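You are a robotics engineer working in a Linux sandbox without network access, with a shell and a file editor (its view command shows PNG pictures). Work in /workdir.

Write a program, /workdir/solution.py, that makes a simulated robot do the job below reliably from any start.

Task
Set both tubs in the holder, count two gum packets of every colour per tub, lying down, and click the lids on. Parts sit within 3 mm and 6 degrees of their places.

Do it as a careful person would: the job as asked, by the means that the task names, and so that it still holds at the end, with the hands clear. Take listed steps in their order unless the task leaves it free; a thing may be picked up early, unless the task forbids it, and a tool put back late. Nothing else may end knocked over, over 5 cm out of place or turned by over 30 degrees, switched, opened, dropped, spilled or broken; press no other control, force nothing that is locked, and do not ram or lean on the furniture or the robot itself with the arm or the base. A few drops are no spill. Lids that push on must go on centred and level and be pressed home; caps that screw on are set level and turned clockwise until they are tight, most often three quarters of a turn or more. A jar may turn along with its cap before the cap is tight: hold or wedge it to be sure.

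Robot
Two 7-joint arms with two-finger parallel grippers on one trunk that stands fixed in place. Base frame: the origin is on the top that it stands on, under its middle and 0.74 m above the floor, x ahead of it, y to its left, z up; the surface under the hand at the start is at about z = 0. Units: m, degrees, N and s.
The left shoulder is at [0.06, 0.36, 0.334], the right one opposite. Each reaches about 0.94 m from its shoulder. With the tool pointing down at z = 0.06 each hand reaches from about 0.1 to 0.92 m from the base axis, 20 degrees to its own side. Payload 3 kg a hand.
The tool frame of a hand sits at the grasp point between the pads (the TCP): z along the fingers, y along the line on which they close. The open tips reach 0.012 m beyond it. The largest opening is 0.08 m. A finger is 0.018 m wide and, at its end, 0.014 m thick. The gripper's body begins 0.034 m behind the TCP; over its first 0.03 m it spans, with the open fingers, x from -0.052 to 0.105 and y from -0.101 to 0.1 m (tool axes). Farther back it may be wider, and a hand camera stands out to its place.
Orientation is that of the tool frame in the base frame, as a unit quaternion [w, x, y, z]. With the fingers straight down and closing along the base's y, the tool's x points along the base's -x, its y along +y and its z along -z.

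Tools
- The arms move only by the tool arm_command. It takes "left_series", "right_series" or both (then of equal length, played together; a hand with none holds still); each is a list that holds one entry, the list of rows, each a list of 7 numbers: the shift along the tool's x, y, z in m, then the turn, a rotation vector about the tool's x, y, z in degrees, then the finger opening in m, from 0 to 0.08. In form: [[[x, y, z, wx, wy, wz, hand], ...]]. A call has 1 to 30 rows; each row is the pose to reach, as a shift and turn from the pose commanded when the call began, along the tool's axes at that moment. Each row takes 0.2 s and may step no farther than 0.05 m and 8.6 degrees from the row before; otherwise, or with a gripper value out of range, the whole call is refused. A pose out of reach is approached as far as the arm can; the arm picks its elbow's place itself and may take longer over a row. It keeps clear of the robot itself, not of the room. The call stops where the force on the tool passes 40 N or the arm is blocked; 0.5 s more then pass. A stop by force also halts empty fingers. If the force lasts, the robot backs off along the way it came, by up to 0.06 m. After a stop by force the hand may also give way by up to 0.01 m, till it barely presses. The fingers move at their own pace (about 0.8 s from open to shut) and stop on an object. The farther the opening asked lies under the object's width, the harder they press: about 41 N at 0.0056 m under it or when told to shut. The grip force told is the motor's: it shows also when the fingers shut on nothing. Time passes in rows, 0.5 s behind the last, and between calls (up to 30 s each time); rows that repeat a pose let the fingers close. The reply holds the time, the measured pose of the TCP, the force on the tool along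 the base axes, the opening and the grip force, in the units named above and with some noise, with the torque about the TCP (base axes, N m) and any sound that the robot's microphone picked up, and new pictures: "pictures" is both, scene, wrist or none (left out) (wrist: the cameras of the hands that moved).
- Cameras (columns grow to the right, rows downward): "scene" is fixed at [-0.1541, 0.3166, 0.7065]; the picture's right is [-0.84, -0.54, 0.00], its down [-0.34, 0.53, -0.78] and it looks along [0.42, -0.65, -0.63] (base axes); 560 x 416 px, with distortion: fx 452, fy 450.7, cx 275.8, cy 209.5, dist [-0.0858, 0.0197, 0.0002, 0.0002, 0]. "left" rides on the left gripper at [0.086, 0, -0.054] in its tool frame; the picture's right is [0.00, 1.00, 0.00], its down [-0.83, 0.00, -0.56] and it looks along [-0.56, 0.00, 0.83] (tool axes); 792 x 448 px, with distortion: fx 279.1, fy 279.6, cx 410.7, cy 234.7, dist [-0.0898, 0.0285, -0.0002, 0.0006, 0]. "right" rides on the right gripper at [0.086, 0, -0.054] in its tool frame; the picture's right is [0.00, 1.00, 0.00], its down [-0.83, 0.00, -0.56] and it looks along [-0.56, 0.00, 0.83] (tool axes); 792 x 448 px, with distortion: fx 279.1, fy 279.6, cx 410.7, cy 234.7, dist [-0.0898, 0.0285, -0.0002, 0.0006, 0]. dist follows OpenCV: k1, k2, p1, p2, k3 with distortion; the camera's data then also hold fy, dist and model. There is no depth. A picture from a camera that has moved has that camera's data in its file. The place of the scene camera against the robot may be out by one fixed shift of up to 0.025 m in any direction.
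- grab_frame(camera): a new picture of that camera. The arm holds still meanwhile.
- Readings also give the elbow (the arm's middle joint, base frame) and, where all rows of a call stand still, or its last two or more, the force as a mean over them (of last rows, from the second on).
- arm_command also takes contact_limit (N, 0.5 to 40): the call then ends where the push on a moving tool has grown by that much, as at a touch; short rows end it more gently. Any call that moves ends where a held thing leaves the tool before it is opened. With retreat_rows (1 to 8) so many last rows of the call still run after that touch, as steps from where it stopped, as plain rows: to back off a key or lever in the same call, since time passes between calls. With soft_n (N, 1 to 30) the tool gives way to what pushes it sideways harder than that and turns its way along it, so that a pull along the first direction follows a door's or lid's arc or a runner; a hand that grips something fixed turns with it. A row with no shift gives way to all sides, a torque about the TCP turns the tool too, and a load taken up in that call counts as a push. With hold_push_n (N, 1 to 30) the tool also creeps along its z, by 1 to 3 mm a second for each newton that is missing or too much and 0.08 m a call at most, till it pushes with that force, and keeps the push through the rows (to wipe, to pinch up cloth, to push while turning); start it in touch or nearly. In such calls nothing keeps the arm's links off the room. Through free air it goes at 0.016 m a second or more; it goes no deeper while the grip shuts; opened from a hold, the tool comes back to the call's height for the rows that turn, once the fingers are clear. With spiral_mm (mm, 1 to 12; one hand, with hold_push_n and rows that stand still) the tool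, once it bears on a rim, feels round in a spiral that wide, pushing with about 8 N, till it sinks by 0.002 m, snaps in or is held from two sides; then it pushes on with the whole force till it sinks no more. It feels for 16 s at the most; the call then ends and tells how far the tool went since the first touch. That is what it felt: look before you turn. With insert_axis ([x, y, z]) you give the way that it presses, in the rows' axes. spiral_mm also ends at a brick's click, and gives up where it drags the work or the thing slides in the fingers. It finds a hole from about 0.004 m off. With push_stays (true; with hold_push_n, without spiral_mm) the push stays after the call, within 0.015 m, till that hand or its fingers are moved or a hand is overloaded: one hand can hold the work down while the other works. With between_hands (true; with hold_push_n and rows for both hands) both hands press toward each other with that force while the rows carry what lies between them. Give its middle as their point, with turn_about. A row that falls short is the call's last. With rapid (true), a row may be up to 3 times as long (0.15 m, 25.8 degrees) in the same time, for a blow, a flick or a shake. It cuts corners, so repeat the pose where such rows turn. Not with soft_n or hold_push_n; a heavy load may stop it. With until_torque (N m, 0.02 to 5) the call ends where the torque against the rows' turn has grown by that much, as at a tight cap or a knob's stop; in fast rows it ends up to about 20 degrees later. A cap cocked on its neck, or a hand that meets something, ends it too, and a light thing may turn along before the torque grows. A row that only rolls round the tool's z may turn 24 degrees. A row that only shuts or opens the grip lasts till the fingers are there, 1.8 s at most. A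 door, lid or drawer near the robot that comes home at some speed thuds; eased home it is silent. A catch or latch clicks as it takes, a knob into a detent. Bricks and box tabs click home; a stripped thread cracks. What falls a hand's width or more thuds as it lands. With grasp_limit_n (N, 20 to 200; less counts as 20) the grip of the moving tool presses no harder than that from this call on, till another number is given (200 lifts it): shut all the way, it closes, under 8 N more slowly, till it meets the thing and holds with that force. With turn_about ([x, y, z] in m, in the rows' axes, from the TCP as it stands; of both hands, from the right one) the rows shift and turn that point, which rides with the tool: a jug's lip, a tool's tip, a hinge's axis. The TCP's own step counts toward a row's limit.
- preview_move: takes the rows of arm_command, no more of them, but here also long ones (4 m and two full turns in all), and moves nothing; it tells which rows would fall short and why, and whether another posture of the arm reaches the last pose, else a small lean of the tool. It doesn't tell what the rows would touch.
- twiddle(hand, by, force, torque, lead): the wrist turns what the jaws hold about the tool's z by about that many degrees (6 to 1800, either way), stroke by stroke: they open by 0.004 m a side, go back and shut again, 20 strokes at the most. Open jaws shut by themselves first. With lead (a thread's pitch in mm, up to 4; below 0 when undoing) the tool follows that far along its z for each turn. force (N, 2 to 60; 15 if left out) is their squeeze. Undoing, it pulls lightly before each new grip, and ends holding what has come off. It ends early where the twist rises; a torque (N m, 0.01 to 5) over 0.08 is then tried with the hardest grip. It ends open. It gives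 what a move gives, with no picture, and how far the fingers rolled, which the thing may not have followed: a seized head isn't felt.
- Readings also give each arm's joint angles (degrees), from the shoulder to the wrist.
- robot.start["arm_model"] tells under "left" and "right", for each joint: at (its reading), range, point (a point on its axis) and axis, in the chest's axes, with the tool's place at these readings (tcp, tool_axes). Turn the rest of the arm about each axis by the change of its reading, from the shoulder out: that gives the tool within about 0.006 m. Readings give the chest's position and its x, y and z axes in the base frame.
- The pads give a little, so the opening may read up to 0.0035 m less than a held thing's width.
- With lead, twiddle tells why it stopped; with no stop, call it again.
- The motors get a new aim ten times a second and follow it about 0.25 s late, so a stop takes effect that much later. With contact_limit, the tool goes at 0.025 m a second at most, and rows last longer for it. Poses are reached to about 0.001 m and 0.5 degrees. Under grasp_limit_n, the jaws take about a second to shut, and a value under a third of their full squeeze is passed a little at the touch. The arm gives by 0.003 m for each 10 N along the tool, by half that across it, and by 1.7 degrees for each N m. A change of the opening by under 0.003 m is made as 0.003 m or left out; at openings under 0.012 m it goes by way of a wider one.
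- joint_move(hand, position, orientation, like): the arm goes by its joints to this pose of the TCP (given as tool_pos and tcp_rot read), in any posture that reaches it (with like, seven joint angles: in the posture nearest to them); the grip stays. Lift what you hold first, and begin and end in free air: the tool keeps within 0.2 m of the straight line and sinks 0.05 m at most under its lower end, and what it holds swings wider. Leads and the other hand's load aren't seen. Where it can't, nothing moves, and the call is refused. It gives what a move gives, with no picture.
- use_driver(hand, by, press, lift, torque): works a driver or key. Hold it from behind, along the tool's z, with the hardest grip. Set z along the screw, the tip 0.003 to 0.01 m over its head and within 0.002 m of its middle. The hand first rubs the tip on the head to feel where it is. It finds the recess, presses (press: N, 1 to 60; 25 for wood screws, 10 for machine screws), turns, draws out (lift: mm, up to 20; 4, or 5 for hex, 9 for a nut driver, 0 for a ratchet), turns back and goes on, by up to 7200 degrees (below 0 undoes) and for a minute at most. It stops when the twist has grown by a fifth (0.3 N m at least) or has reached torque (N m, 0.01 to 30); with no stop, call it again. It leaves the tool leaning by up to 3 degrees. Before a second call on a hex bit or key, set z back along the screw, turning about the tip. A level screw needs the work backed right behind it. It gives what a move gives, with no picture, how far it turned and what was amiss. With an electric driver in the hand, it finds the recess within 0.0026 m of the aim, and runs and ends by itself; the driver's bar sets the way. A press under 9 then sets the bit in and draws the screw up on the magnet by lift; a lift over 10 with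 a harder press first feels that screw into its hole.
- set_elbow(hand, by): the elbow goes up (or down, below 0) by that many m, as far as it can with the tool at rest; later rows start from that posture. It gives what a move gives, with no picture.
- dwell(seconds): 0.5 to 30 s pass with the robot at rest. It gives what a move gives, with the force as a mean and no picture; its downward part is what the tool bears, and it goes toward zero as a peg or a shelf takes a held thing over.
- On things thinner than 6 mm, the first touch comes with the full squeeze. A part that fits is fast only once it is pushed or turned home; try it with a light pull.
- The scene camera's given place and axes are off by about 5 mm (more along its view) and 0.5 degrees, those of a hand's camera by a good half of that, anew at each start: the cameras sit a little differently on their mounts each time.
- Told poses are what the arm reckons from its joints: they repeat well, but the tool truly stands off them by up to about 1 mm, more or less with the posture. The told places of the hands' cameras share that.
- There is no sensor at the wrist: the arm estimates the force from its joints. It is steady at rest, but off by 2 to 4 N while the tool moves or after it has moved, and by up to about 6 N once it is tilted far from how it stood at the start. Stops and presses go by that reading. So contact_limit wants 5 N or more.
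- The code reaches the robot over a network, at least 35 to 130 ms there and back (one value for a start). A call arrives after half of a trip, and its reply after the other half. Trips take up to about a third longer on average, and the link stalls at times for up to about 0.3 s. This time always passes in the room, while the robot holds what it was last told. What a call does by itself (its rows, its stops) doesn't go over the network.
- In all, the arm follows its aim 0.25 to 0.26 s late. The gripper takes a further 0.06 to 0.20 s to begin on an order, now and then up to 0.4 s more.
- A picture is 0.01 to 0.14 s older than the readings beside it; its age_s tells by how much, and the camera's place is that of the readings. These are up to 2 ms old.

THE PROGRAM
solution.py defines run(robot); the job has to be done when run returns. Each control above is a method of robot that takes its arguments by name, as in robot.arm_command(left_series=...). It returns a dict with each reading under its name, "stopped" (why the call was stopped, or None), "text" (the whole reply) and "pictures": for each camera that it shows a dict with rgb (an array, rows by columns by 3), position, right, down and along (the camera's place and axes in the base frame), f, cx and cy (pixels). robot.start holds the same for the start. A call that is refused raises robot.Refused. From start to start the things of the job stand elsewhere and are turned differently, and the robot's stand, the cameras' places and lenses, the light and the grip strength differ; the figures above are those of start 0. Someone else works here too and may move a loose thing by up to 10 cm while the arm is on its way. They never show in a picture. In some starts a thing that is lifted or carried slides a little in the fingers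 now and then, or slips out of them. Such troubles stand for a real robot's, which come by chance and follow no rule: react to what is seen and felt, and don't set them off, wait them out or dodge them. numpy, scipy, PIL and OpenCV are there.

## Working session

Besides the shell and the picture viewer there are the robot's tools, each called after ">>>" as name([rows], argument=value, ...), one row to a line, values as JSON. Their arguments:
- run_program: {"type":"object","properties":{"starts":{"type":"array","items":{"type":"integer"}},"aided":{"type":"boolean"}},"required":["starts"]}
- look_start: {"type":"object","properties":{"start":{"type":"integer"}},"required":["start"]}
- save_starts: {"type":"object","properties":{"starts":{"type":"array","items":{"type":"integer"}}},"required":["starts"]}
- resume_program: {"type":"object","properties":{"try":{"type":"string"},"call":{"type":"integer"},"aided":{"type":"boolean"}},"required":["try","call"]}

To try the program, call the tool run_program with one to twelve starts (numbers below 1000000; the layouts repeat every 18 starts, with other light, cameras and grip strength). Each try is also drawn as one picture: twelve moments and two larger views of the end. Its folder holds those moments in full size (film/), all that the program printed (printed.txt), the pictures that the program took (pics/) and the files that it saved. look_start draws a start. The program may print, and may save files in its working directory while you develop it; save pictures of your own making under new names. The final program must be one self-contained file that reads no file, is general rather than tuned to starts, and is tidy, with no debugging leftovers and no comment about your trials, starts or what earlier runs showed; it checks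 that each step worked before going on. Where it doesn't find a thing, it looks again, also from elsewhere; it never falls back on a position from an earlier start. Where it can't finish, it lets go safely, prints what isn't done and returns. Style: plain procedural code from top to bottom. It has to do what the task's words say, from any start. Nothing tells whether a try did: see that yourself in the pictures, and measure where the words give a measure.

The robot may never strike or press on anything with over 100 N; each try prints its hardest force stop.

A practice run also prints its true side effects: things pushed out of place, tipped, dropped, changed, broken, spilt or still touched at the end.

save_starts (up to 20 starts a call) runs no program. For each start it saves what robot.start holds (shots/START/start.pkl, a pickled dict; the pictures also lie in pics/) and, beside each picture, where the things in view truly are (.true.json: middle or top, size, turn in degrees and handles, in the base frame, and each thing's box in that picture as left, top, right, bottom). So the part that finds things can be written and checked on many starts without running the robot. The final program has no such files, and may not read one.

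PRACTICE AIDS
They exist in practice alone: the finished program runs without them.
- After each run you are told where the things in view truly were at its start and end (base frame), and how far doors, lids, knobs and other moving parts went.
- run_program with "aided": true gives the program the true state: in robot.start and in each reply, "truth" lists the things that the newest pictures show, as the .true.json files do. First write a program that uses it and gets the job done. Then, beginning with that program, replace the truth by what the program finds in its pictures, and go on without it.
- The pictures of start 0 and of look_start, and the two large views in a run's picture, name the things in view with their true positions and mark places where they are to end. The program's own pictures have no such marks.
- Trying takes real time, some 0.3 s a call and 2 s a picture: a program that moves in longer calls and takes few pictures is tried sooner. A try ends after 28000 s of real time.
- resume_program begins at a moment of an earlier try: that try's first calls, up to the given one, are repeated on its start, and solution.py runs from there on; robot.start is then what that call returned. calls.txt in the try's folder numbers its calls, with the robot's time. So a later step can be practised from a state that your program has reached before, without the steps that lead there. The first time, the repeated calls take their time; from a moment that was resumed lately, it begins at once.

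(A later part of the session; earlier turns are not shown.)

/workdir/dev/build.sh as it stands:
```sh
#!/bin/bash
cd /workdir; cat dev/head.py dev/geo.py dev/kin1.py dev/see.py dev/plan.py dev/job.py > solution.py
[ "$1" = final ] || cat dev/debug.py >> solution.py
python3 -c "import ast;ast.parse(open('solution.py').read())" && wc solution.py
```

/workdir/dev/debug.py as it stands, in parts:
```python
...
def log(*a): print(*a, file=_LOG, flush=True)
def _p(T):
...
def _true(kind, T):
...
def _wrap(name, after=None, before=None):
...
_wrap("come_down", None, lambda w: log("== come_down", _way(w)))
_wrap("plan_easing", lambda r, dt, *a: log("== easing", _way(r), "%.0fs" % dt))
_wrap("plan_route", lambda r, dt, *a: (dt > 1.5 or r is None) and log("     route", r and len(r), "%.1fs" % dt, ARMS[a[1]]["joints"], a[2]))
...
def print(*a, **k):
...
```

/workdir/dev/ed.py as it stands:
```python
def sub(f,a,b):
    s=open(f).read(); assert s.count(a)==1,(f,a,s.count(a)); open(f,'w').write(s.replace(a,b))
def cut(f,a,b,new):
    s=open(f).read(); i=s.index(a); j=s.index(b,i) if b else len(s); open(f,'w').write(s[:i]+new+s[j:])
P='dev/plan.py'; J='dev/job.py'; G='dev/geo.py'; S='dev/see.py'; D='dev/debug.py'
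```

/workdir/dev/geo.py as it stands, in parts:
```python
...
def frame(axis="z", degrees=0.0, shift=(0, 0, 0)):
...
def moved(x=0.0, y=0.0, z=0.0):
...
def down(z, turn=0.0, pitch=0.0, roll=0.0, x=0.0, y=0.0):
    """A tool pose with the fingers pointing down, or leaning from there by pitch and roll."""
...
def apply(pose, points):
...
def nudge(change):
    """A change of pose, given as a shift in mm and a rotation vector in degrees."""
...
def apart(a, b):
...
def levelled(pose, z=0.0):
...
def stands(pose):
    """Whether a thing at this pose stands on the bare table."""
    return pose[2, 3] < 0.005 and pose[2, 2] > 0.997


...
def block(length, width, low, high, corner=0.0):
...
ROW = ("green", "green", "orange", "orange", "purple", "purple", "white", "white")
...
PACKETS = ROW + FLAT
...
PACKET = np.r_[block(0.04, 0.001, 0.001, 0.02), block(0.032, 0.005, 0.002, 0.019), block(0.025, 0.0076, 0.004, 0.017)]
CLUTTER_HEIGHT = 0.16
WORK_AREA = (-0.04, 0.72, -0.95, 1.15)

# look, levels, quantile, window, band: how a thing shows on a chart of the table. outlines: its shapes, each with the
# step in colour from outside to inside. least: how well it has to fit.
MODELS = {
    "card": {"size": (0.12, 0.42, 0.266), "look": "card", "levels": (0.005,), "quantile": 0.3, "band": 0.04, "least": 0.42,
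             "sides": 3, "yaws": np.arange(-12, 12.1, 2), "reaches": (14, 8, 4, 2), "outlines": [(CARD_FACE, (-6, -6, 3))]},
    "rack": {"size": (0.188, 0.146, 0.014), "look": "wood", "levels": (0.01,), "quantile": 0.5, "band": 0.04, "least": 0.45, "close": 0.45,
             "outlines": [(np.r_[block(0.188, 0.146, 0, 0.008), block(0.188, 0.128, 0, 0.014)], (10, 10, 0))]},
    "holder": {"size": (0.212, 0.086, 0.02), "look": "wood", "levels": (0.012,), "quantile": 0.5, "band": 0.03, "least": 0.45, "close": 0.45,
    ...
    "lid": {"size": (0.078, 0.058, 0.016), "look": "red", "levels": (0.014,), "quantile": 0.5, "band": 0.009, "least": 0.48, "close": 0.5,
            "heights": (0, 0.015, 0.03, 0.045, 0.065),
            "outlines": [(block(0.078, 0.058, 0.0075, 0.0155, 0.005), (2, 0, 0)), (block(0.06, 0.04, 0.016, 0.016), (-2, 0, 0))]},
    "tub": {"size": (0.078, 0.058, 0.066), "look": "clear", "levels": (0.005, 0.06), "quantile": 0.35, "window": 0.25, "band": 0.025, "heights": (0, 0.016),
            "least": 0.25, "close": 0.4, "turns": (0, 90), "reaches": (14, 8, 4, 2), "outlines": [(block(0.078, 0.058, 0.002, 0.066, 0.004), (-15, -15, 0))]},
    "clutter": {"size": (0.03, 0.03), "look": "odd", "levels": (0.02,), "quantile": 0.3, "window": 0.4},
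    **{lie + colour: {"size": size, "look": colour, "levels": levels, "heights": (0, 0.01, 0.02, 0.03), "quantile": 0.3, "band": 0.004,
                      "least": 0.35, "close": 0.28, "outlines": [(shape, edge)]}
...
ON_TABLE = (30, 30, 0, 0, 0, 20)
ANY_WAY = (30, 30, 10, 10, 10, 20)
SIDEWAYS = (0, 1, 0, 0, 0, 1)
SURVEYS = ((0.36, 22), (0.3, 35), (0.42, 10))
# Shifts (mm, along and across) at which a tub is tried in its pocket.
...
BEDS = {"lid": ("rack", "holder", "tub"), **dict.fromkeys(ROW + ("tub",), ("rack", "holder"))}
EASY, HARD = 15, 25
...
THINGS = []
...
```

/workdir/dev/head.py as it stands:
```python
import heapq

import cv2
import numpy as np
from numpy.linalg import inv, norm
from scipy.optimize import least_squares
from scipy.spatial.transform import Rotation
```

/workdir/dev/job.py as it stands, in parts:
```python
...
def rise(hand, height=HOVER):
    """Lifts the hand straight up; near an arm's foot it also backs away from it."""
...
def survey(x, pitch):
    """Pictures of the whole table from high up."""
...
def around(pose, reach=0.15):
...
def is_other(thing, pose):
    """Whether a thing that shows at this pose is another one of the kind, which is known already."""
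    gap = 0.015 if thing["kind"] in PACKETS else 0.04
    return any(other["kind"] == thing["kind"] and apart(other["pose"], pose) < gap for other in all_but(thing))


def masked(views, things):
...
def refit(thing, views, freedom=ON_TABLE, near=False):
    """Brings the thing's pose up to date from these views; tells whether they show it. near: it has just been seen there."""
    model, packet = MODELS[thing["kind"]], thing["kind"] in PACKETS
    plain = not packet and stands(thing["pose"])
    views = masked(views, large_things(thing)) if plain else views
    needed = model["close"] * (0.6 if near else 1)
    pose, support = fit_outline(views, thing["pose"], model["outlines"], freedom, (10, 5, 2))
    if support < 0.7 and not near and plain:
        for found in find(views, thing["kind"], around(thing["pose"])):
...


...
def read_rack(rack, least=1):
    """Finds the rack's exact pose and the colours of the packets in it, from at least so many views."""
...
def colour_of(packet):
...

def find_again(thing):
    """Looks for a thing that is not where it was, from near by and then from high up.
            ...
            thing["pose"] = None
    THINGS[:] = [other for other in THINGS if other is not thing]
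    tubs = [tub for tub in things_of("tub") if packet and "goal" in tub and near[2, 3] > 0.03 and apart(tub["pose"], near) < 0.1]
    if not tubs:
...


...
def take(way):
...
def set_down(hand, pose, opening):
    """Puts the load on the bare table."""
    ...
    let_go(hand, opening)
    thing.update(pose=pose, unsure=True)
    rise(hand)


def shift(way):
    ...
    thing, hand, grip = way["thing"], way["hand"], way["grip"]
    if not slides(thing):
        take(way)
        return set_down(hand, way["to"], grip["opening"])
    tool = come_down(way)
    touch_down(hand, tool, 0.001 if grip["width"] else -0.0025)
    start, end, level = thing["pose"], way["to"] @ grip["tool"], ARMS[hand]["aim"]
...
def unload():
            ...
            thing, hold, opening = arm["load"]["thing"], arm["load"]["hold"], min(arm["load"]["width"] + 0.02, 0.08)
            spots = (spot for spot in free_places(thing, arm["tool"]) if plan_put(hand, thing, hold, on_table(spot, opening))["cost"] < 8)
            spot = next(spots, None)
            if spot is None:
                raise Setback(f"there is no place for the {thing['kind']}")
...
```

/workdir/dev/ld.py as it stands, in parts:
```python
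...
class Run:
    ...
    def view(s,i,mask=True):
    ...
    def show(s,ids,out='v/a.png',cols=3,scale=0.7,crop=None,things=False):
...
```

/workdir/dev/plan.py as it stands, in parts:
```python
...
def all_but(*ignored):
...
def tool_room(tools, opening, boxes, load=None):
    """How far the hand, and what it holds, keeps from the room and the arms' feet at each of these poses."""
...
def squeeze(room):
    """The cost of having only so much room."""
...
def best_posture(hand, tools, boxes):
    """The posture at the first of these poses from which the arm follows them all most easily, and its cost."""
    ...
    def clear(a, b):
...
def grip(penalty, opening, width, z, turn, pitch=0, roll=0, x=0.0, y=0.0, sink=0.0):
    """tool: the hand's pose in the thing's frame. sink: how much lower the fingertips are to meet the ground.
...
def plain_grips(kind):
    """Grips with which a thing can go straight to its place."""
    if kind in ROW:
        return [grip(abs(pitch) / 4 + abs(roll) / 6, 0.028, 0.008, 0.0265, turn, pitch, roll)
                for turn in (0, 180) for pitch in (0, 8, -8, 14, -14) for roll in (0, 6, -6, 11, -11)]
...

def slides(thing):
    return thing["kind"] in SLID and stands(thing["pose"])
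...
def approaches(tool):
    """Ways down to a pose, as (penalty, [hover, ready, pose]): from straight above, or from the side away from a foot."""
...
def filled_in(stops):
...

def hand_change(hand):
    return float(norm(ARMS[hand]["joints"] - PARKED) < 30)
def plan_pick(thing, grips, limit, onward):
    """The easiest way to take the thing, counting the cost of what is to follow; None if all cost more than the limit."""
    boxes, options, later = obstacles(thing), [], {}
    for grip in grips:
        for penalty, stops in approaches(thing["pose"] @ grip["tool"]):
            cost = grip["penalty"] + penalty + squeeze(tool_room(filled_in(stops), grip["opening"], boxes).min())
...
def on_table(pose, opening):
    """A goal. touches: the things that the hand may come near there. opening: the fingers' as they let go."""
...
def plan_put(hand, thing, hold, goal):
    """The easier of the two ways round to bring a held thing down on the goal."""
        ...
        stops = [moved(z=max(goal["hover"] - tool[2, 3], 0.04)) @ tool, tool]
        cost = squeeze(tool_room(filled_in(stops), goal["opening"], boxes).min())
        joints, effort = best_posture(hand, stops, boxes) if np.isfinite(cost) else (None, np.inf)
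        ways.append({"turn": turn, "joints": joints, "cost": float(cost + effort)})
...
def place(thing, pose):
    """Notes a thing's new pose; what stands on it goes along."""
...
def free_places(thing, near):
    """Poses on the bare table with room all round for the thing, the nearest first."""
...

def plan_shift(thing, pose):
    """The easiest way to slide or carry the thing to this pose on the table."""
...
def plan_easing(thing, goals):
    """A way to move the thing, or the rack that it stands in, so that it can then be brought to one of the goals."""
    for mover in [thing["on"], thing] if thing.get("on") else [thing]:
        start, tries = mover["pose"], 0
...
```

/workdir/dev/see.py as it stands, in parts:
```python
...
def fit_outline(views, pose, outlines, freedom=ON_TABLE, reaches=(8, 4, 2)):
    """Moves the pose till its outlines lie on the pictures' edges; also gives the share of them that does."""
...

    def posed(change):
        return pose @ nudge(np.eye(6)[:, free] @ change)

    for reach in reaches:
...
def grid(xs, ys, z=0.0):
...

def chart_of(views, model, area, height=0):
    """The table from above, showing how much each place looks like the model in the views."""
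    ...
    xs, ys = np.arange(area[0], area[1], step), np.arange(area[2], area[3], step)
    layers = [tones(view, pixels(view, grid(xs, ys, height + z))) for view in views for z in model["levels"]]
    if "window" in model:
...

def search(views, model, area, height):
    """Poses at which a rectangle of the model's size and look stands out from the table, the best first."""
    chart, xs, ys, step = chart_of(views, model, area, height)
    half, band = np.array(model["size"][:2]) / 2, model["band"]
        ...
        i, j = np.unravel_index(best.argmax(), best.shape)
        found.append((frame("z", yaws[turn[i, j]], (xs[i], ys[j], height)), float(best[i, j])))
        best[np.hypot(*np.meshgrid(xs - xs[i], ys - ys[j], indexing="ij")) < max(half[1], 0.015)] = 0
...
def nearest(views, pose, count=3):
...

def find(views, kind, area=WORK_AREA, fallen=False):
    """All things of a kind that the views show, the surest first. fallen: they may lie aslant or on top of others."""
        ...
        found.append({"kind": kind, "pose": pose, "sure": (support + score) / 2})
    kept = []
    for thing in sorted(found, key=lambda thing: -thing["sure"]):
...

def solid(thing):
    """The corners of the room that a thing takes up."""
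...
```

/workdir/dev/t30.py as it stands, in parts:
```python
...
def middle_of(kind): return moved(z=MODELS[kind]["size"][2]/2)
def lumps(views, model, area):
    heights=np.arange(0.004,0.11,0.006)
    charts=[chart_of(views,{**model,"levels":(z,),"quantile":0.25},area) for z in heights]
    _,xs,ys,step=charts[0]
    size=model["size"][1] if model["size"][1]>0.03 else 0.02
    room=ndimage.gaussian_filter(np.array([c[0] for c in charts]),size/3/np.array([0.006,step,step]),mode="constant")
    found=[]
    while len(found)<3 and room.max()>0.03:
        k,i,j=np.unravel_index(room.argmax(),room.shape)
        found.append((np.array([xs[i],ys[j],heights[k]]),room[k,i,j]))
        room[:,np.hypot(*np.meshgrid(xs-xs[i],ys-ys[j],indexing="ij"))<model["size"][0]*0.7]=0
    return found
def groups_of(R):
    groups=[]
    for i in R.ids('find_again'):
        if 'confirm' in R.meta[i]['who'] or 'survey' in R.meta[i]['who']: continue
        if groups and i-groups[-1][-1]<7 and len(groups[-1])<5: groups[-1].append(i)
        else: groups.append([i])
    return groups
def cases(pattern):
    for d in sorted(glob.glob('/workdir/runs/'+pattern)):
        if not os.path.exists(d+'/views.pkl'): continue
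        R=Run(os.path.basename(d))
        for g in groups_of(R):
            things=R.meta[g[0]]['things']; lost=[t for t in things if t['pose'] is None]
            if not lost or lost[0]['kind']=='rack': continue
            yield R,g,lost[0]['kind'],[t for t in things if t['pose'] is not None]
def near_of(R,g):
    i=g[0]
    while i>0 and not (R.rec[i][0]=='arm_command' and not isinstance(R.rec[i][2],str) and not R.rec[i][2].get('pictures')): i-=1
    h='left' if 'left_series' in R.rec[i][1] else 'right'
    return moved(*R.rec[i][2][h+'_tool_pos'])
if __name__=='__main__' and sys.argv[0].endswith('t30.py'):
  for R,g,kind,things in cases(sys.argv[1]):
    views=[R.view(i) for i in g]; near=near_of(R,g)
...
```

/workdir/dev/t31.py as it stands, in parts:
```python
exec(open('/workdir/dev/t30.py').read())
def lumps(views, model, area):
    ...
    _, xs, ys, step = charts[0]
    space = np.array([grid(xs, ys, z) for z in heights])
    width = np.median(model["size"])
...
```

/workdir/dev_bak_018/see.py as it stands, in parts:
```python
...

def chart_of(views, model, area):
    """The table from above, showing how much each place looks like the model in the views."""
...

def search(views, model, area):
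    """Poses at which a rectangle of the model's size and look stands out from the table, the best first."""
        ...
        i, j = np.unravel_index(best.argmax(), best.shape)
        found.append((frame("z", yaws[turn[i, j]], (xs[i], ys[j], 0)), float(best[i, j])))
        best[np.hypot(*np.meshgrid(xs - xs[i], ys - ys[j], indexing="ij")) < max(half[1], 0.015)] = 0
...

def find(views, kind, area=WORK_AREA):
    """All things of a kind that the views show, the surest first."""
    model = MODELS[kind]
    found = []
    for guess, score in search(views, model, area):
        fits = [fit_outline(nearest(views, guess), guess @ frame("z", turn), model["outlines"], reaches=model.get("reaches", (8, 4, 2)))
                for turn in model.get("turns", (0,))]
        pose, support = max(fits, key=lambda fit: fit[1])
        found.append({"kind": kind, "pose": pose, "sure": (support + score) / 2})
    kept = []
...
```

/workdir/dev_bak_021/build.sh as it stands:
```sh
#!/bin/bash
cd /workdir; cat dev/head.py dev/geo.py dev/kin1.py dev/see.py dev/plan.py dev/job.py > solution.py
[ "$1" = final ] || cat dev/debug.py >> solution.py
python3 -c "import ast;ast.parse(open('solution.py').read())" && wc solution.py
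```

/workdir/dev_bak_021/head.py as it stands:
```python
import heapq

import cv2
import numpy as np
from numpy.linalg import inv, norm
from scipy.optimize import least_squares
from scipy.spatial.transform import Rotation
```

View /workdir/v/a.png

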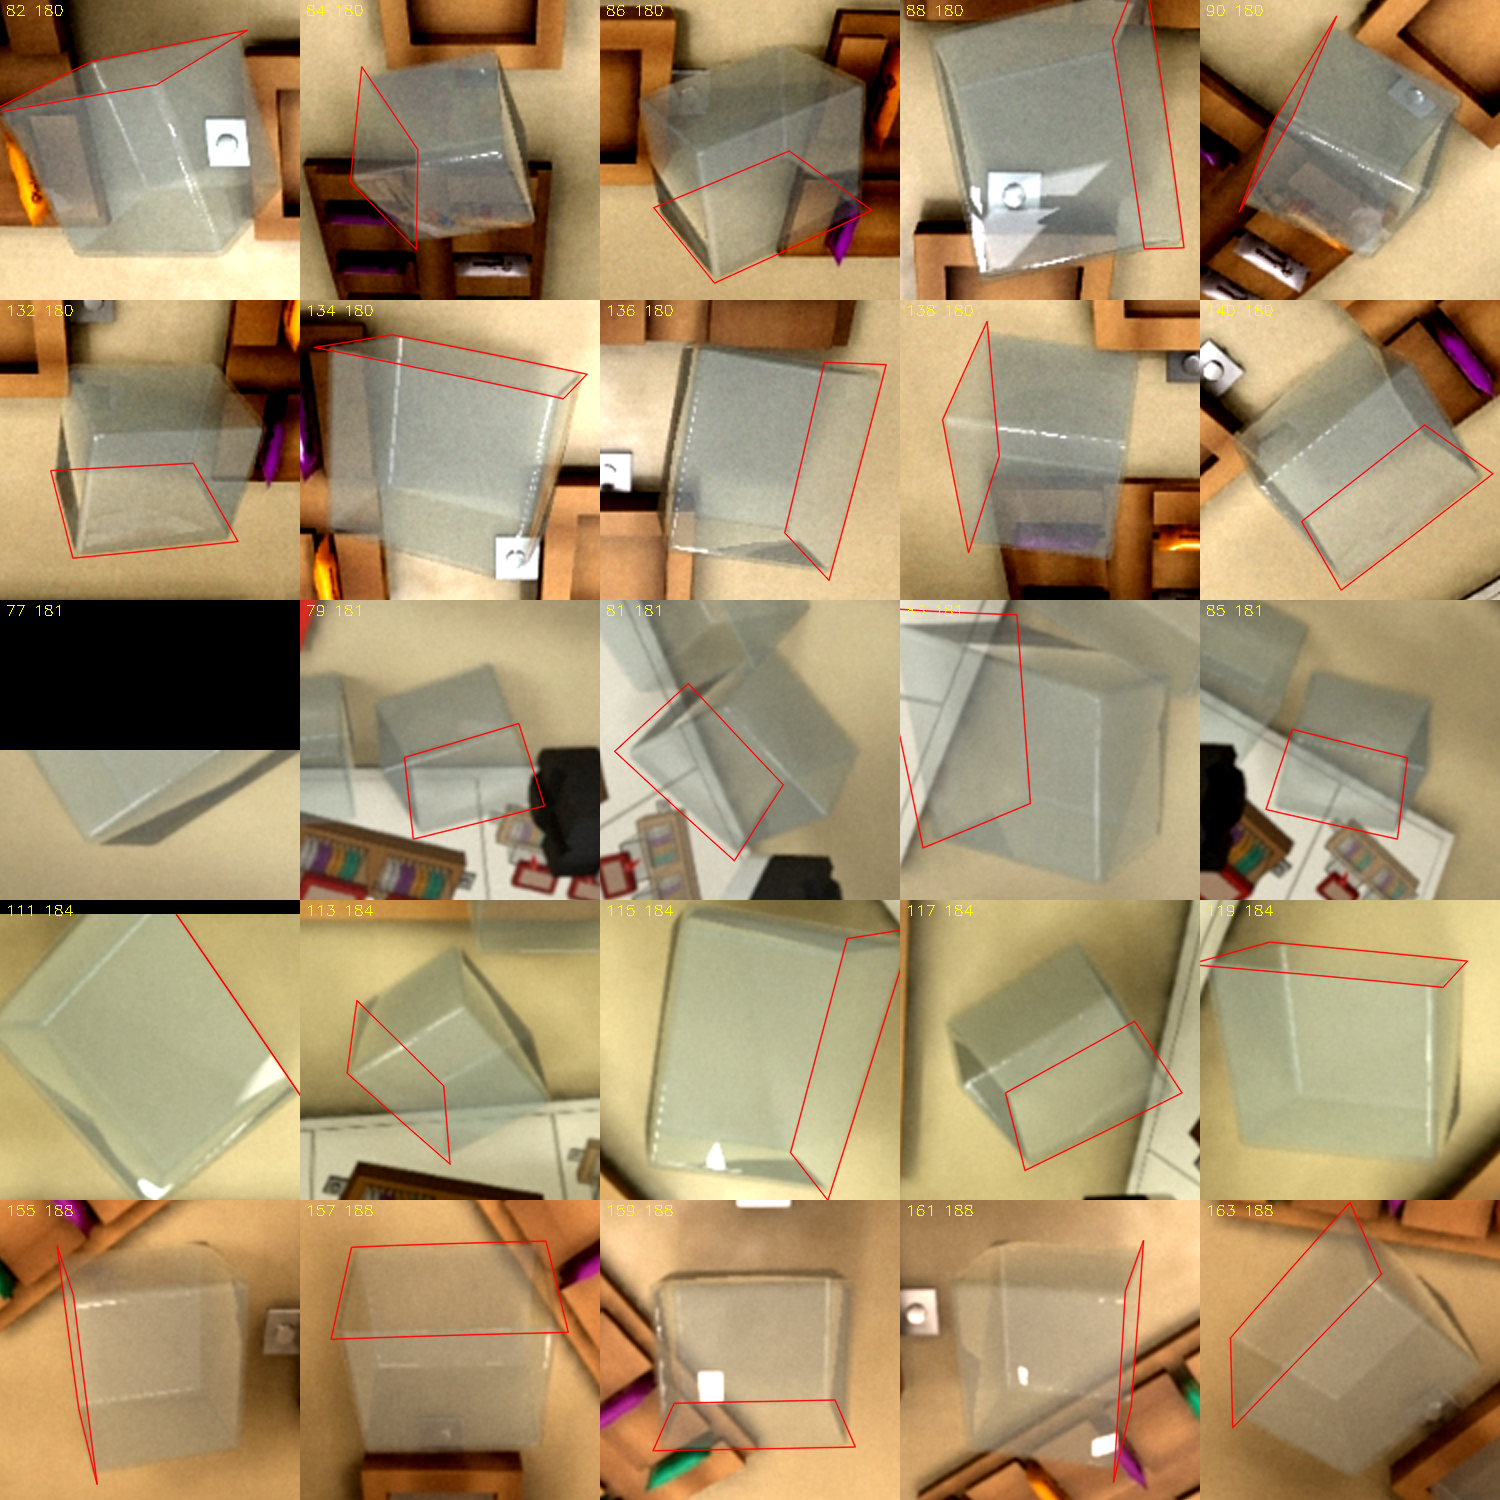

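```bash
cd /workdir && cat > /tmp/e1.py <<'EOF'
exec(open('dev/ed.py').read())
sub('dev/head.py', "from scipy.optimize import", "from scipy.ndimage import gaussian_filter\nfrom scipy.optimize import")
# --- geometry
sub(G, "pose[2, 3] < 0.005 and pose[2, 2] > 0.997", "pose[2, 3] < 0.005 and pose[2, 2] > 0.992")
sub(G, """            "heights": (0, 0.015, 0.03, 0.045, 0.065),
            "outlines": [(block(0.078, 0.058, 0.0075, 0.0155, 0.005), (2, 0, 0)), (block(0.06, 0.04, 0.016, 0.016), (-2, 0, 0))]},""",
"""            "outlines": [(block(0.078, 0.058, 0.0075, 0.0155, 0.005), (2, 0, 0)), LABEL], "top": LABEL},""")
sub(G, """"band": 0.025, "heights": (0, 0.016),""", """"band": 0.025, "top": MOUTH,""")
sub(G, """"levels": levels, "heights": (0, 0.01, 0.02, 0.03), """, """"levels": levels, """)
sub(G, "CLUTTER_HEIGHT = 0.16\n", "LABEL = (block(0.06, 0.04, 0.016, 0.016), (-2, 0, 0))\nMOUTH = (block(0.073, 0.053, 0.066, 0.066, 0.003), (15, 15, 0))\nCLUTTER_HEIGHT = 0.16\n")
sub(G, "least: how well it has to fit.", "top: the outline that tells its top. least, close: how well it has to fit.")
sub(G, "ANY_WAY = (30, 30, 10, 10, 10, 20)", "ANY_WAY = (20, 20, 20, 15, 15, 15)")
sub(G, "SURVEYS = (", """ATTITUDES = [frame("z", yaw) @ frame(axis, tilt) for axis, tilts in (("x", (0, 30, 60, 90)), ("y", (30, 60, 90)))
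             for tilt in tilts for yaw in range(0, 360 if tilt % 90 else 180, 30)]
# The ways in which a thing is set down, each a turn farther from standing. A lid that is let go aslant falls the right way up.
LIES = {"tub": (frame(), frame("y", 90), frame("x", 90), frame("y", 180)), "lid": (frame(), frame("y", 60), frame("y", 180))}
SURVEYS = (""")
# --- seeing
sub(S, """    def posed(change):
        return pose @ nudge(np.eye(6)[:, free] @ change)
""", """    pivot = levelled(pose @ moved(*outlines[0][0].mean(0)))
    pivot[2, 3] = apply(pose, outlines[0][0])[:, 2].mean()
    held = inv(pivot) @ pose

    def posed(change):
        return pivot @ nudge(np.eye(6)[:, free] @ change) @ held
""")
sub(S, "def chart_of(views, model, area, height=0):", "def chart_of(views, model, area):")
sub(S, "grid(xs, ys, height + z)", "grid(xs, ys, z)")
sub(S, "def search(views, model, area, height):", "def search(views, model, area):")
sub(S, "chart_of(views, model, area, height)", "chart_of(views, model, area)")
sub(S, "(xs[i], ys[j], height)", "(xs[i], ys[j], 0)")
cut(S, "def find(views, kind", "    kept = []", '''def find(views, kind, area=WORK_AREA):
    """All things of a kind that the views show standing on the table, the surest first."""
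    model, found = MODELS[kind], []
    for guess, score in search(views, model, area):
        fits = [fit_outline(nearest(views, guess), guess @ frame("z", turn), model["outlines"], reaches=model.get("reaches", (8, 4, 2)))
                for turn in model.get("turns", (0,))]
        pose, support = max(fits, key=lambda fit: fit[1])
        found.append({"kind": kind, "pose": pose, "sure": (support + score) / 2})
''')
sub(S, "def solid(thing):", '''def lumps(views, model, area):
    """The middles of the lumps of space that have the model's look from nearly all sides, the likeliest first."""
    heights, width = np.arange(0.004, 0.11, 0.006), np.median(model["size"])
    charts = [chart_of(views, {**model, "levels": (z,), "quantile": 0.25}, area) for z in heights]
    _, xs, ys, step = charts[0]
    space = np.array([grid(xs, ys, z) for z in heights])
    filled = gaussian_filter(np.array([chart[0] for chart in charts]), width / np.array([0.024, 2.2 * step, 2.2 * step]), mode="constant")
    found = []
    while len(found) < 3 and filled.max() > 0.02:
        found.append(moved(*space[np.unravel_index(filled.argmax(), filled.shape)]))
        filled[norm(space[..., :2] - found[-1][:2, 3], axis=-1) < 1.1 * width] = 0
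    return found


def top_shown(views, kind, pose):
    """How well the pictures bear out that the thing's top is where this pose has it. A label that faces down can't show."""
    if "top" not in MODELS[kind]:
        return pose[2, 2]
    if kind == "lid" and pose[2, 2] < -0.5:
        return 0.35
    return fit_outline(views, pose, [MODELS[kind]["top"]], (1,) * 6, (4, 2))[1] + 0.05 * pose[2, 2]


def fit_any_way(views, kind, middle):
    """The thing of this kind that is at about this place, however it lies."""
    outline = MODELS[kind]["outlines"][:1]
    centre = moved(*outline[0][0].mean(0))
    fits = sorted((fit_outline(views, middle @ turn @ inv(centre), outline, ANY_WAY, (20, 10, 4)) for turn in ATTITUDES), key=lambda fit: -fit[1])
    pose, support = max((fit_outline(views, pose, outline, ANY_WAY) for pose, _ in fits[:4]), key=lambda fit: fit[1])
    pose = max((pose, pose @ centre @ frame("x", 180) @ inv(centre)), key=lambda pose: top_shown(views, kind, pose))
    return {"kind": kind, "pose": levelled(pose @ centre) if stands(pose) else pose, "sure": support}


def solid(thing):''')
# --- job
sub(J, """    pose, support = fit_outline(views, thing["pose"], model["outlines"], freedom, (10, 5, 2))""",
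"""    pose, support = fit_outline(views, thing["pose"], model["outlines"][:1 if tipped(thing) else 2], freedom, (10, 5, 2))""")
cut(J, "def find_again(thing):", "    THINGS[:] = [other for other in THINGS if other is not thing]", '''def places_to_look(thing):
    """Where a thing was last, and then where else something like it shows from high up."""
    yield thing["near"]
    for way in SURVEYS:
        yield from lumps(masked(survey(*way), all_but(thing)), MODELS[thing["kind"]], around(thing["near"], 0.35))[:2]


def make_out(thing, spot):
    """Looks at a spot from several sides; gives the thing as it shows there, or None."""
    views, area, kind = list(close_views(spot, 5)), around(spot, 0.2), thing["kind"].split()[-1]
    if len(views) < 2:
        return None
    alone = masked(views, all_but(thing))
    bedded = masked(views, [other for other in all_but(thing) if other["kind"] not in BEDS.get(kind, ())])
    if kind == "rack":
        found = find(alone, kind, area)
    else:
        found = [fit_any_way(bedded, lie, middle) for middle in lumps(alone if kind == "tub" else bedded, MODELS[kind], area)
                 for lie in ((kind, "flat " + kind) if kind in ROW else (kind,))]
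    return max((guess for guess in found if guess["sure"] > MODELS[kind]["close"] and not is_other(thing, guess["pose"])
                and not (kind in ROW and tipped(guess))), key=lambda guess: guess["sure"], default=None)


def find_again(thing):
    """Looks for a thing that is not where it was. A packet that left the hand near a tub and is nowhere outside lies in that tub."""
    near, packet = thing["near"], thing["kind"] in PACKETS
    thing["on"] = None
    for spot in places_to_look(thing):
        found = make_out(thing, spot)
        if found and apart(found["pose"], spot) > 0.06:
            found = make_out(thing, found["pose"])
        if found:
            thing.update(found, failed=[])
            if thing["kind"] != "rack" or read_rack(thing):
                return
            thing["pose"] = None
''')
sub(J, """    return any(other["kind"] == thing["kind"] and apart""", """    return any(colour_of(other) == colour_of(thing) and apart""")
sub(J, """    if not slides(thing):
        take(way)
        return set_down(hand, way["to"], grip["opening"])
""", """    if not slides(thing):
        take(way)
        set_down(hand, way["to"], grip["opening"])
        return
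""")
sub(J, """    thing.update(pose=pose, unsure=True)
    rise(hand)
""", """    sure = stands(pose) and hold[2, 2] < -0.94
    thing.update(pose=pose if sure else None, near=pose, unsure=True)
    rise(hand)
    if not sure:
        find_again(thing)
""")
cut(J, """            spots = (spot for spot in free_places""", """            if spot is None""", """            spot = resting_place(hand, thing, hold, opening, resting_poses(thing, LIES.get(thing["kind"], [frame()]), arm["tool"]))
""")
# --- planning
sub(P, "def slides(thing):", '''def tipped(thing):
    return thing["pose"][2, 2] < 0.7


def turning_grips(kind):
    """Grips at the edges all round a tub or a lid, across its width and, for a tub, from floor to rim."""
    half, grips = np.array(MODELS[kind]["size"]) / 2, []
    for across, depth in ((frame(), 0.012), (frame("x", 90), 0.004))[:2 if kind == "tub" else 1]:
        for pitch in range(0, 360, 15):
            for turn in (0, 180):
                tool = across @ down(0, turn, pitch)
                way, width = tool[:3, 2].round(3), 2 * half @ abs(tool[:3, 1])
                inset = np.minimum(2 * half - 0.002 - abs(tool[:3, :3]) @ (0.009, 0, 0.012), depth)
                tool = moved(*(0, 0, half[2]) - np.sign(way) * (half - inset)) @ tool
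                grips.append({"penalty": 0, "opening": 0.08, "width": width, "tool": tool, "sink": 0, "hold": inv(tool), "name": (width, turn, pitch)})
    return grips


def slides(thing):''')
sub(P, """        cost = squeeze(tool_room(filled_in(stops), goal["opening"], boxes).min())
        joints, effort = best_posture(hand, stops, boxes) if np.isfinite(cost) else (None, np.inf)""",
"""        cost = squeeze(tool_room(filled_in(stops), goal["opening"], boxes, {"thing": thing, "hold": hold}).min()) if steep(tool) else np.inf
        joints, effort = best_posture(hand, stops, boxes) if np.isfinite(cost) else (None, np.inf)""")
sub(P, """    for grip in grips:
        for penalty, stops in approaches(thing["pose"] @ grip["tool"]):""", """    for grip in (grip for grip in grips if steep(thing["pose"] @ grip["tool"])):
        for penalty, stops in approaches(thing["pose"] @ grip["tool"]):""")
sub(P, "def hand_change(hand):", '''def steep(tool):
    return tool[2, 2] < -0.4


def hand_change(hand):''')
sub(P, "def plan_shift(thing, pose):", '''def resting_poses(thing, lies, near):
    """Poses at free places of the table in which the thing lies in one of these ways."""
    length, width, height = MODELS[thing["kind"]]["size"]
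    lies = [moved(z=-apply(lie, block(length, width, -height / 2, height / 2))[:, 2].min()) @ lie @ moved(z=-height / 2) for lie in lies]
    spots = free_places(thing, near)[:60]
    return [spot @ frame("z", turn) @ lie for lie in lies for spot in spots for turn in (0, 180)]


def resting_place(hand, thing, hold, opening, poses):
    """The first of these poses in which the hand can easily set the thing down, or None."""
    return next((pose for pose in poses if plan_put(hand, thing, hold, on_table(pose, opening))["cost"] < 8), None)


def plan_turning(thing, lies):
    """A way to take a thing that has tipped over and to set it down in one of these lies."""
    def onward(hand, grip):
        places[hand, grip["name"]] = resting_place(hand, thing, grip["hold"], grip["opening"], poses)
        return np.inf if places[hand, grip["name"]] is None else 0

    for lie in lies:
        places, poses = {}, resting_poses(thing, [lie], thing["pose"])
        way = plan_pick(thing, turning_grips(thing["kind"]), HARD, onward)
        if way:
            return {**way, "to": places[way["hand"], way["grip"]["name"]]}
    return None


def plan_righting(thing):
    """A way to turn a thing that has tipped over toward standing, or else to move it to where that can be done."""
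    start, lies = thing["pose"], LIES[thing["kind"]]
    now = int(np.argmax([abs(lie[2, :2]) @ abs(start[2, :2]) + lie[2, 2] * start[2, 2] for lie in lies]))
    way = plan_turning(thing, lies[:max(now, 1)])
    for pose in [] if way else resting_poses(thing, [lies[now]], start)[:24]:
        failed = thing.pop("failed", [])
        place(thing, pose)
        helps = plan_turning(thing, lies[:now])
        thing.update(pose=start, failed=failed)
        way = plan_shift(thing, pose) if helps else None
        if way:
            break
    return way


def plan_shift(thing, pose):''')
sub(P, """    for mover in [thing["on"], thing] if thing.get("on") else [thing]:""", """    if tipped(thing):
        return plan_righting(thing)
    for mover in [thing["on"], thing] if thing.get("on") else [thing]:""")
sub(P, """    if kind in ROW:
        return ([grip(abs(pitch) / 20 + abs(roll)""", """    if tipped(thing):
        return turning_grips(kind)
    if kind in ROW:
        return ([grip(abs(pitch) / 20 + abs(roll)""")
sub(D, '_wrap("plan_easing"', '_wrap("make_out", lambda r, dt, *a: log("== made out", r and (r["kind"], _p(r["pose"]), "up", r["pose"][2, :3].round(2), round(r["sure"], 2), _true(r["kind"], r["pose"])), "%.0fs" % dt))\n_wrap("plan_easing"')
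EOF
python3 /tmp/e1.py && dev/build.sh && cat > dev/t34.py <<'EOF'
exec(open('/workdir/dev/t30.py').read().split("if __name__")[0].replace("def lumps(","def lumps0("))
_ts=top_shown; TS=[]
def top_shown(*a): TS.append(round(float(_ts(*a)),2)); return TS[-1]
_fa=fit_any_way; FA=[]
def fit_any_way(*a): TS.clear(); r=_fa(*a); r['ts']=list(TS); FA.append(r); return r
skip={('180',97),('180',112),('180',147),('180',162),('180',176),('181',265),('181',279),('187',384),('187',407),('187',424),('191',158),('181',136),('181',204)}
for pat in sys.argv[1:]:
  for R,g,kind,things in cases(pat):
    if (R.dir[-3:],g[0]) in skip or R.meta[g[0]]['tool'][2,3]>0.3: continue
    views=[R.view(i) for i in g]; near=near_of(R,g); thing={'kind':kind,'pose':None}; THINGS[:]=things+[thing]
    close_views=lambda *a: views
    FA.clear(); t=time.time(); r=make_out(thing,near); key='packet' if kind in PACKETS else kind
    tr=[t for v in views for t in v['truth'] or [] if t['name'].endswith(key)]
    if r:
        p=r['pose']; m=(p@middle_of(r['kind']))[:3,3]; b=min(tr,key=lambda t:norm(m-t['centre'])) if tr else None
        txt='%s %.2f top %s tilt %.0f %s'%(r['kind'],r['sure'],r['ts'],np.degrees(np.arccos(p[2,2].clip(-1,1))),(np.round((m-b['centre'])*1000).astype(int).tolist(),b.get('tilt')) if b else m.round(3))
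    else: txt='None'
    print(R.dir[-12:-9],R.dir[-3:],g[0],len(g),kind,'->',txt,[round(f['sure'],2) for f in FA if f is not r],'%.0fs'%(time.time()-t),flush=True)
EOF
(OMP_NUM_THREADS=1 python3 -W ignore dev/t34.py '021_start18[0148]' '021_start191' '021_start18[57]' > v/f1.txt 2>&1 &) ; (OMP_NUM_THREADS=1 python3 -W ignore dev/t34.py '018_*' '020_*' > v/f2.txt 2>&1 &); sleep 570; cat v/f1.txt v/f2.txt
```

```text
 1841 11848 92493 solution.py
021 180 82 5 tub -> tub 0.80 top [0.33, 0.21] tilt 90 ([0, 0, 0], 90) [0.23, 0.11] 22s
021 180 132 5 tub -> tub 0.77 top [0.33, 0.31] tilt 90 ([0, 0, 0], 90) [0.14, 0.18] 23s
021 181 77 5 tub -> tub 0.87 top [0.23, 0.42] tilt 92 ([0, -1, 2], 90) [0.72, 0.32] 24s
021 181 232 5 tub -> tub 0.66 top [0.13, 0.47] tilt 94 ([-2, -4, -2], 90) [0.17, 0.22] 23s
021 181 249 4 tub -> tub 0.60 top [0.39, 0.34] tilt 91 ([-1, -2, -1], 90) [0.18, 0.29] 18s
021 184 111 5 tub -> tub 0.85 top [0.33, 0.25] tilt 88 ([2, 0, -1], 90) [0.19, 0.27] 23s
021 184 133 5 tub -> tub 0.48 top [0.34, 0.04] tilt 0 ([1, -1, 0], 0) [0.2, 0.28] 20s
021 184 157 5 tub -> tub 0.69 top [0.47, 0.07] tilt 14 ([1, 0, 0], 15) [0.14, 0.25] 24s
021 188 74 5 tub -> tub 0.63 top [0.35, 0.15] tilt 0 ([0, -1, 0], 0) [0.2, 0.15] 22s
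021 188 98 5 tub -> tub 0.72 top [0.39, 0.07] tilt 0 ([1, -2, 0], 0) [0.26, 0.13] 21s
021 188 138 5 tub -> tub 0.67 top [0.36, 0.28] tilt 75 ([-1, 0, -1], 75) [0.23, 0.17] 21s
021 188 155 5 tub -> tub 0.75 top [0.37, 0.21] tilt 75 ([0, 0, 0], 75) [0.2, 0.1] 19s
021 191 78 5 tub -> tub 0.78 top [0.59, 0.27] tilt 0 ([-1, 0, 0], 0) [0.16, 0.25] 22s
021 191 102 5 tub -> tub 0.85 top [0.27, 0.2] tilt 95 ([0, 2, 1], 90) [0.05, 0.25] 20s
021 191 128 5 tub -> tub 0.81 top [0.24, 0.37] tilt 119 ([-2, 1, -2], 116) [0.19, 0.13] 21s
021 191 143 5 tub -> tub 0.79 top [0.28, 0.38] tilt 116 ([-2, 1, 0], 116) [0.26, 0.2] 22s
021 191 179 5 tub -> tub 0.71 top [0.44, 0.15] tilt 0 ([-1, 0, 0], 0) [0.26, 0.26] 22s
021 191 203 5 tub -> tub 0.74 top [0.37, 0.29] tilt 90 ([-2, 0, 0], 90) [0.16, 0.16] 21s
021 185 103 5 lid -> lid 0.94 top [0.19, 0.35] tilt 176 [ 0.38  -0.088  0.008] [0.51, 0.21] 21s
021 187 117 5 tub -> tub 0.58 top [0.36, 0.15] tilt 0 ([1, 0, 0], 0) [0.11, 0.3] 19s
021 187 172 5 lid -> lid 0.99 top [1.05, 0.35] tilt 0 [ 0.428 -0.183  0.008] [0.65, 0.58] 21s
021 187 197 5 lid -> lid 0.94 top [0.15, 0.35] tilt 168 [ 0.355 -0.277  0.015] [0.43, 0.45] 21s
021 187 225 5 lid -> lid 0.94 top [0.99, 0.35] tilt 0 [ 0.38  -0.579  0.008] [0.41, 0.37] 21s
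021 187 267 5 lid -> lid 0.88 top [0.19, 0.35] tilt 168 [ 0.355 -0.277  0.015] [0.39, 0.28] 23s
021 187 292 4 lid -> lid 0.79 top [0.27, 0.35] tilt 169 [ 0.355 -0.277  0.015] [0.33, 0.14] 19s
021 187 309 1 lid -> None [] 0s
021 187 448 5 lid -> lid 0.90 top [0.35, 0.17] tilt 178 [ 0.447 -0.251  0.007] [0.85, 0.2] 23s
018 148 479 3 lid -> lid 0.97 top [1.05, 0.35] tilt 0 [0.577 0.333 0.008] [0.86, 0.45] 14s
018 149 61 3 tub -> tub 0.64 top [0.46, 0.13] tilt 0 ([2, 1, 0], 0) [0.35, 0.23] 16s
018 150 318 3 purple -> None [0.36, 0.4] 4s
020 163 165 5 green -> green 0.73 top [0.99, -0.99] tilt 8 ([1, 1, -2], 90) [0.65, 0.65, 0.73, 0.69, 0.69] 49s
020 163 175 1 green -> None [] 0s
020 163 283 5 purple -> None [] 2s
020 163 293 1 purple -> None [] 0s
020 163 454 5 orange -> orange 0.86 top [1.0, -1.0] tilt 3 ([4, 0, -2], 90) [0.86, 0.86, 0.86, 0.54, 0.55] 27s
020 163 464 1 orange -> None [] 0s
020 163 633 5 purple -> flat purple 0.84 top [0.96, -0.96] tilt 16 ([-1, 0, -1], 0) [0.83, 0.83, 0.84, 0.84, 0.84] 43s
020 163 643 1 purple -> None [] 0s
020 164 240 5 green -> flat green 0.85 top [1.0, -1.0] tilt 4 ([0, 2, 0], 180) [0.85, 0.69, 0.84, 0.85, 0.85] 43s
020 164 250 1 green -> None [] 0s
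020 164 358 5 purple -> purple 0.84 top [1.0, -1.0] tilt 4 ([0, 1, 0], 90) [0.83, 0.79, 0.8, 0.83, 0.83] 44s
020 164 368 1 purple -> None [] 0s
020 164 469 5 orange -> flat orange 0.86 top [0.99, -0.99] tilt 7 ([2, 0, -1], 180) [0.87, 0.86, 0.6, 0.85, 0.85] 41s
020 164 479 1 orange -> None [] 0s
020 164 605 5 purple -> None [] 2s
020 164 615 1 purple -> None [] 0s
020 164 671 5 flat green -> flat green 0.83 top [1.0, -1.0] tilt 2 ([1, 1, -1], 180) [0.83, 0.83, 0.83, 0.83, 0.83] 42s
020 164 681 1 flat green -> None [] 0s
020 165 118 3 tub -> tub 0.48 top [0.4, 0.06] tilt 0 ([-1, 1, 0], 0) [0.36, 0.31] 13s
020 165 208 5 green -> None [] 2s
020 165 218 1 green -> None [] 0s
020 165 418 5 orange -> None [0.88, 0.89] 11s
020 165 428 1 orange -> None [] 0s
020 165 585 2 white -> flat white 0.92 top [-0.98, 0.98] tilt 12 ([-1, -1, 1], 180) [0.92, 0.79, 0.72, 0.82, 0.83] 18s
020 165 594 1 white -> None [] 0s
020 165 601 2 white -> flat white 0.83 top [1.0, -1.0] tilt 0 ([1, -2, 0], 180) [0.83, 0.53, 0.56, 0.7, 0.7] 18s
020 165 611 1 white -> None [] 0s
020 167 126 5 green -> None [] 2s
020 167 136 1 green -> None [] 0s
020 167 310 5 orange -> orange 0.71 top [0.84, -0.84] tilt 33 ([2, 1, 3], 90) [0.66, 0.67, 0.7, 0.7, 0.71] 45s
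020 167 320 1 orange -> None [] 0s
020 167 465 5 orange -> flat orange 0.80 top [1.0, -1.0] tilt 4 ([2, -1, -2], 180) [0.8, 0.8, 0.8, 0.75, 0.76] 38s
020 167 475 1 orange -> None [] 0s
020 167 658 5 purple -> None [] 2s
020 167 668 1 purple -> None [] 0s
020 167 755 3 lid -> lid 0.99 top [1.04, 0.35] tilt 0 [ 0.398 -0.408  0.008] [0.59] 9s
020 171 124 5 green -> None [] 2s
020 171 134 1 green -> None [] 0s
020 171 341 5 orange -> None [] 1s
020 171 351 1 orange -> None [] 0s
020 171 519 5 white -> flat white 0.60 top [0.98, -0.98] tilt 11 ([5, 101, -11], 180) [0.6, 0.6, 0.6, 0.47, 0.47] 44s
020 171 529 1 white -> None [] 0s
020 171 671 3 lid -> lid 0.78 top [0.98, 0.35] tilt 3 [ 0.318 -0.079  0.077] [0.43] 10s
```

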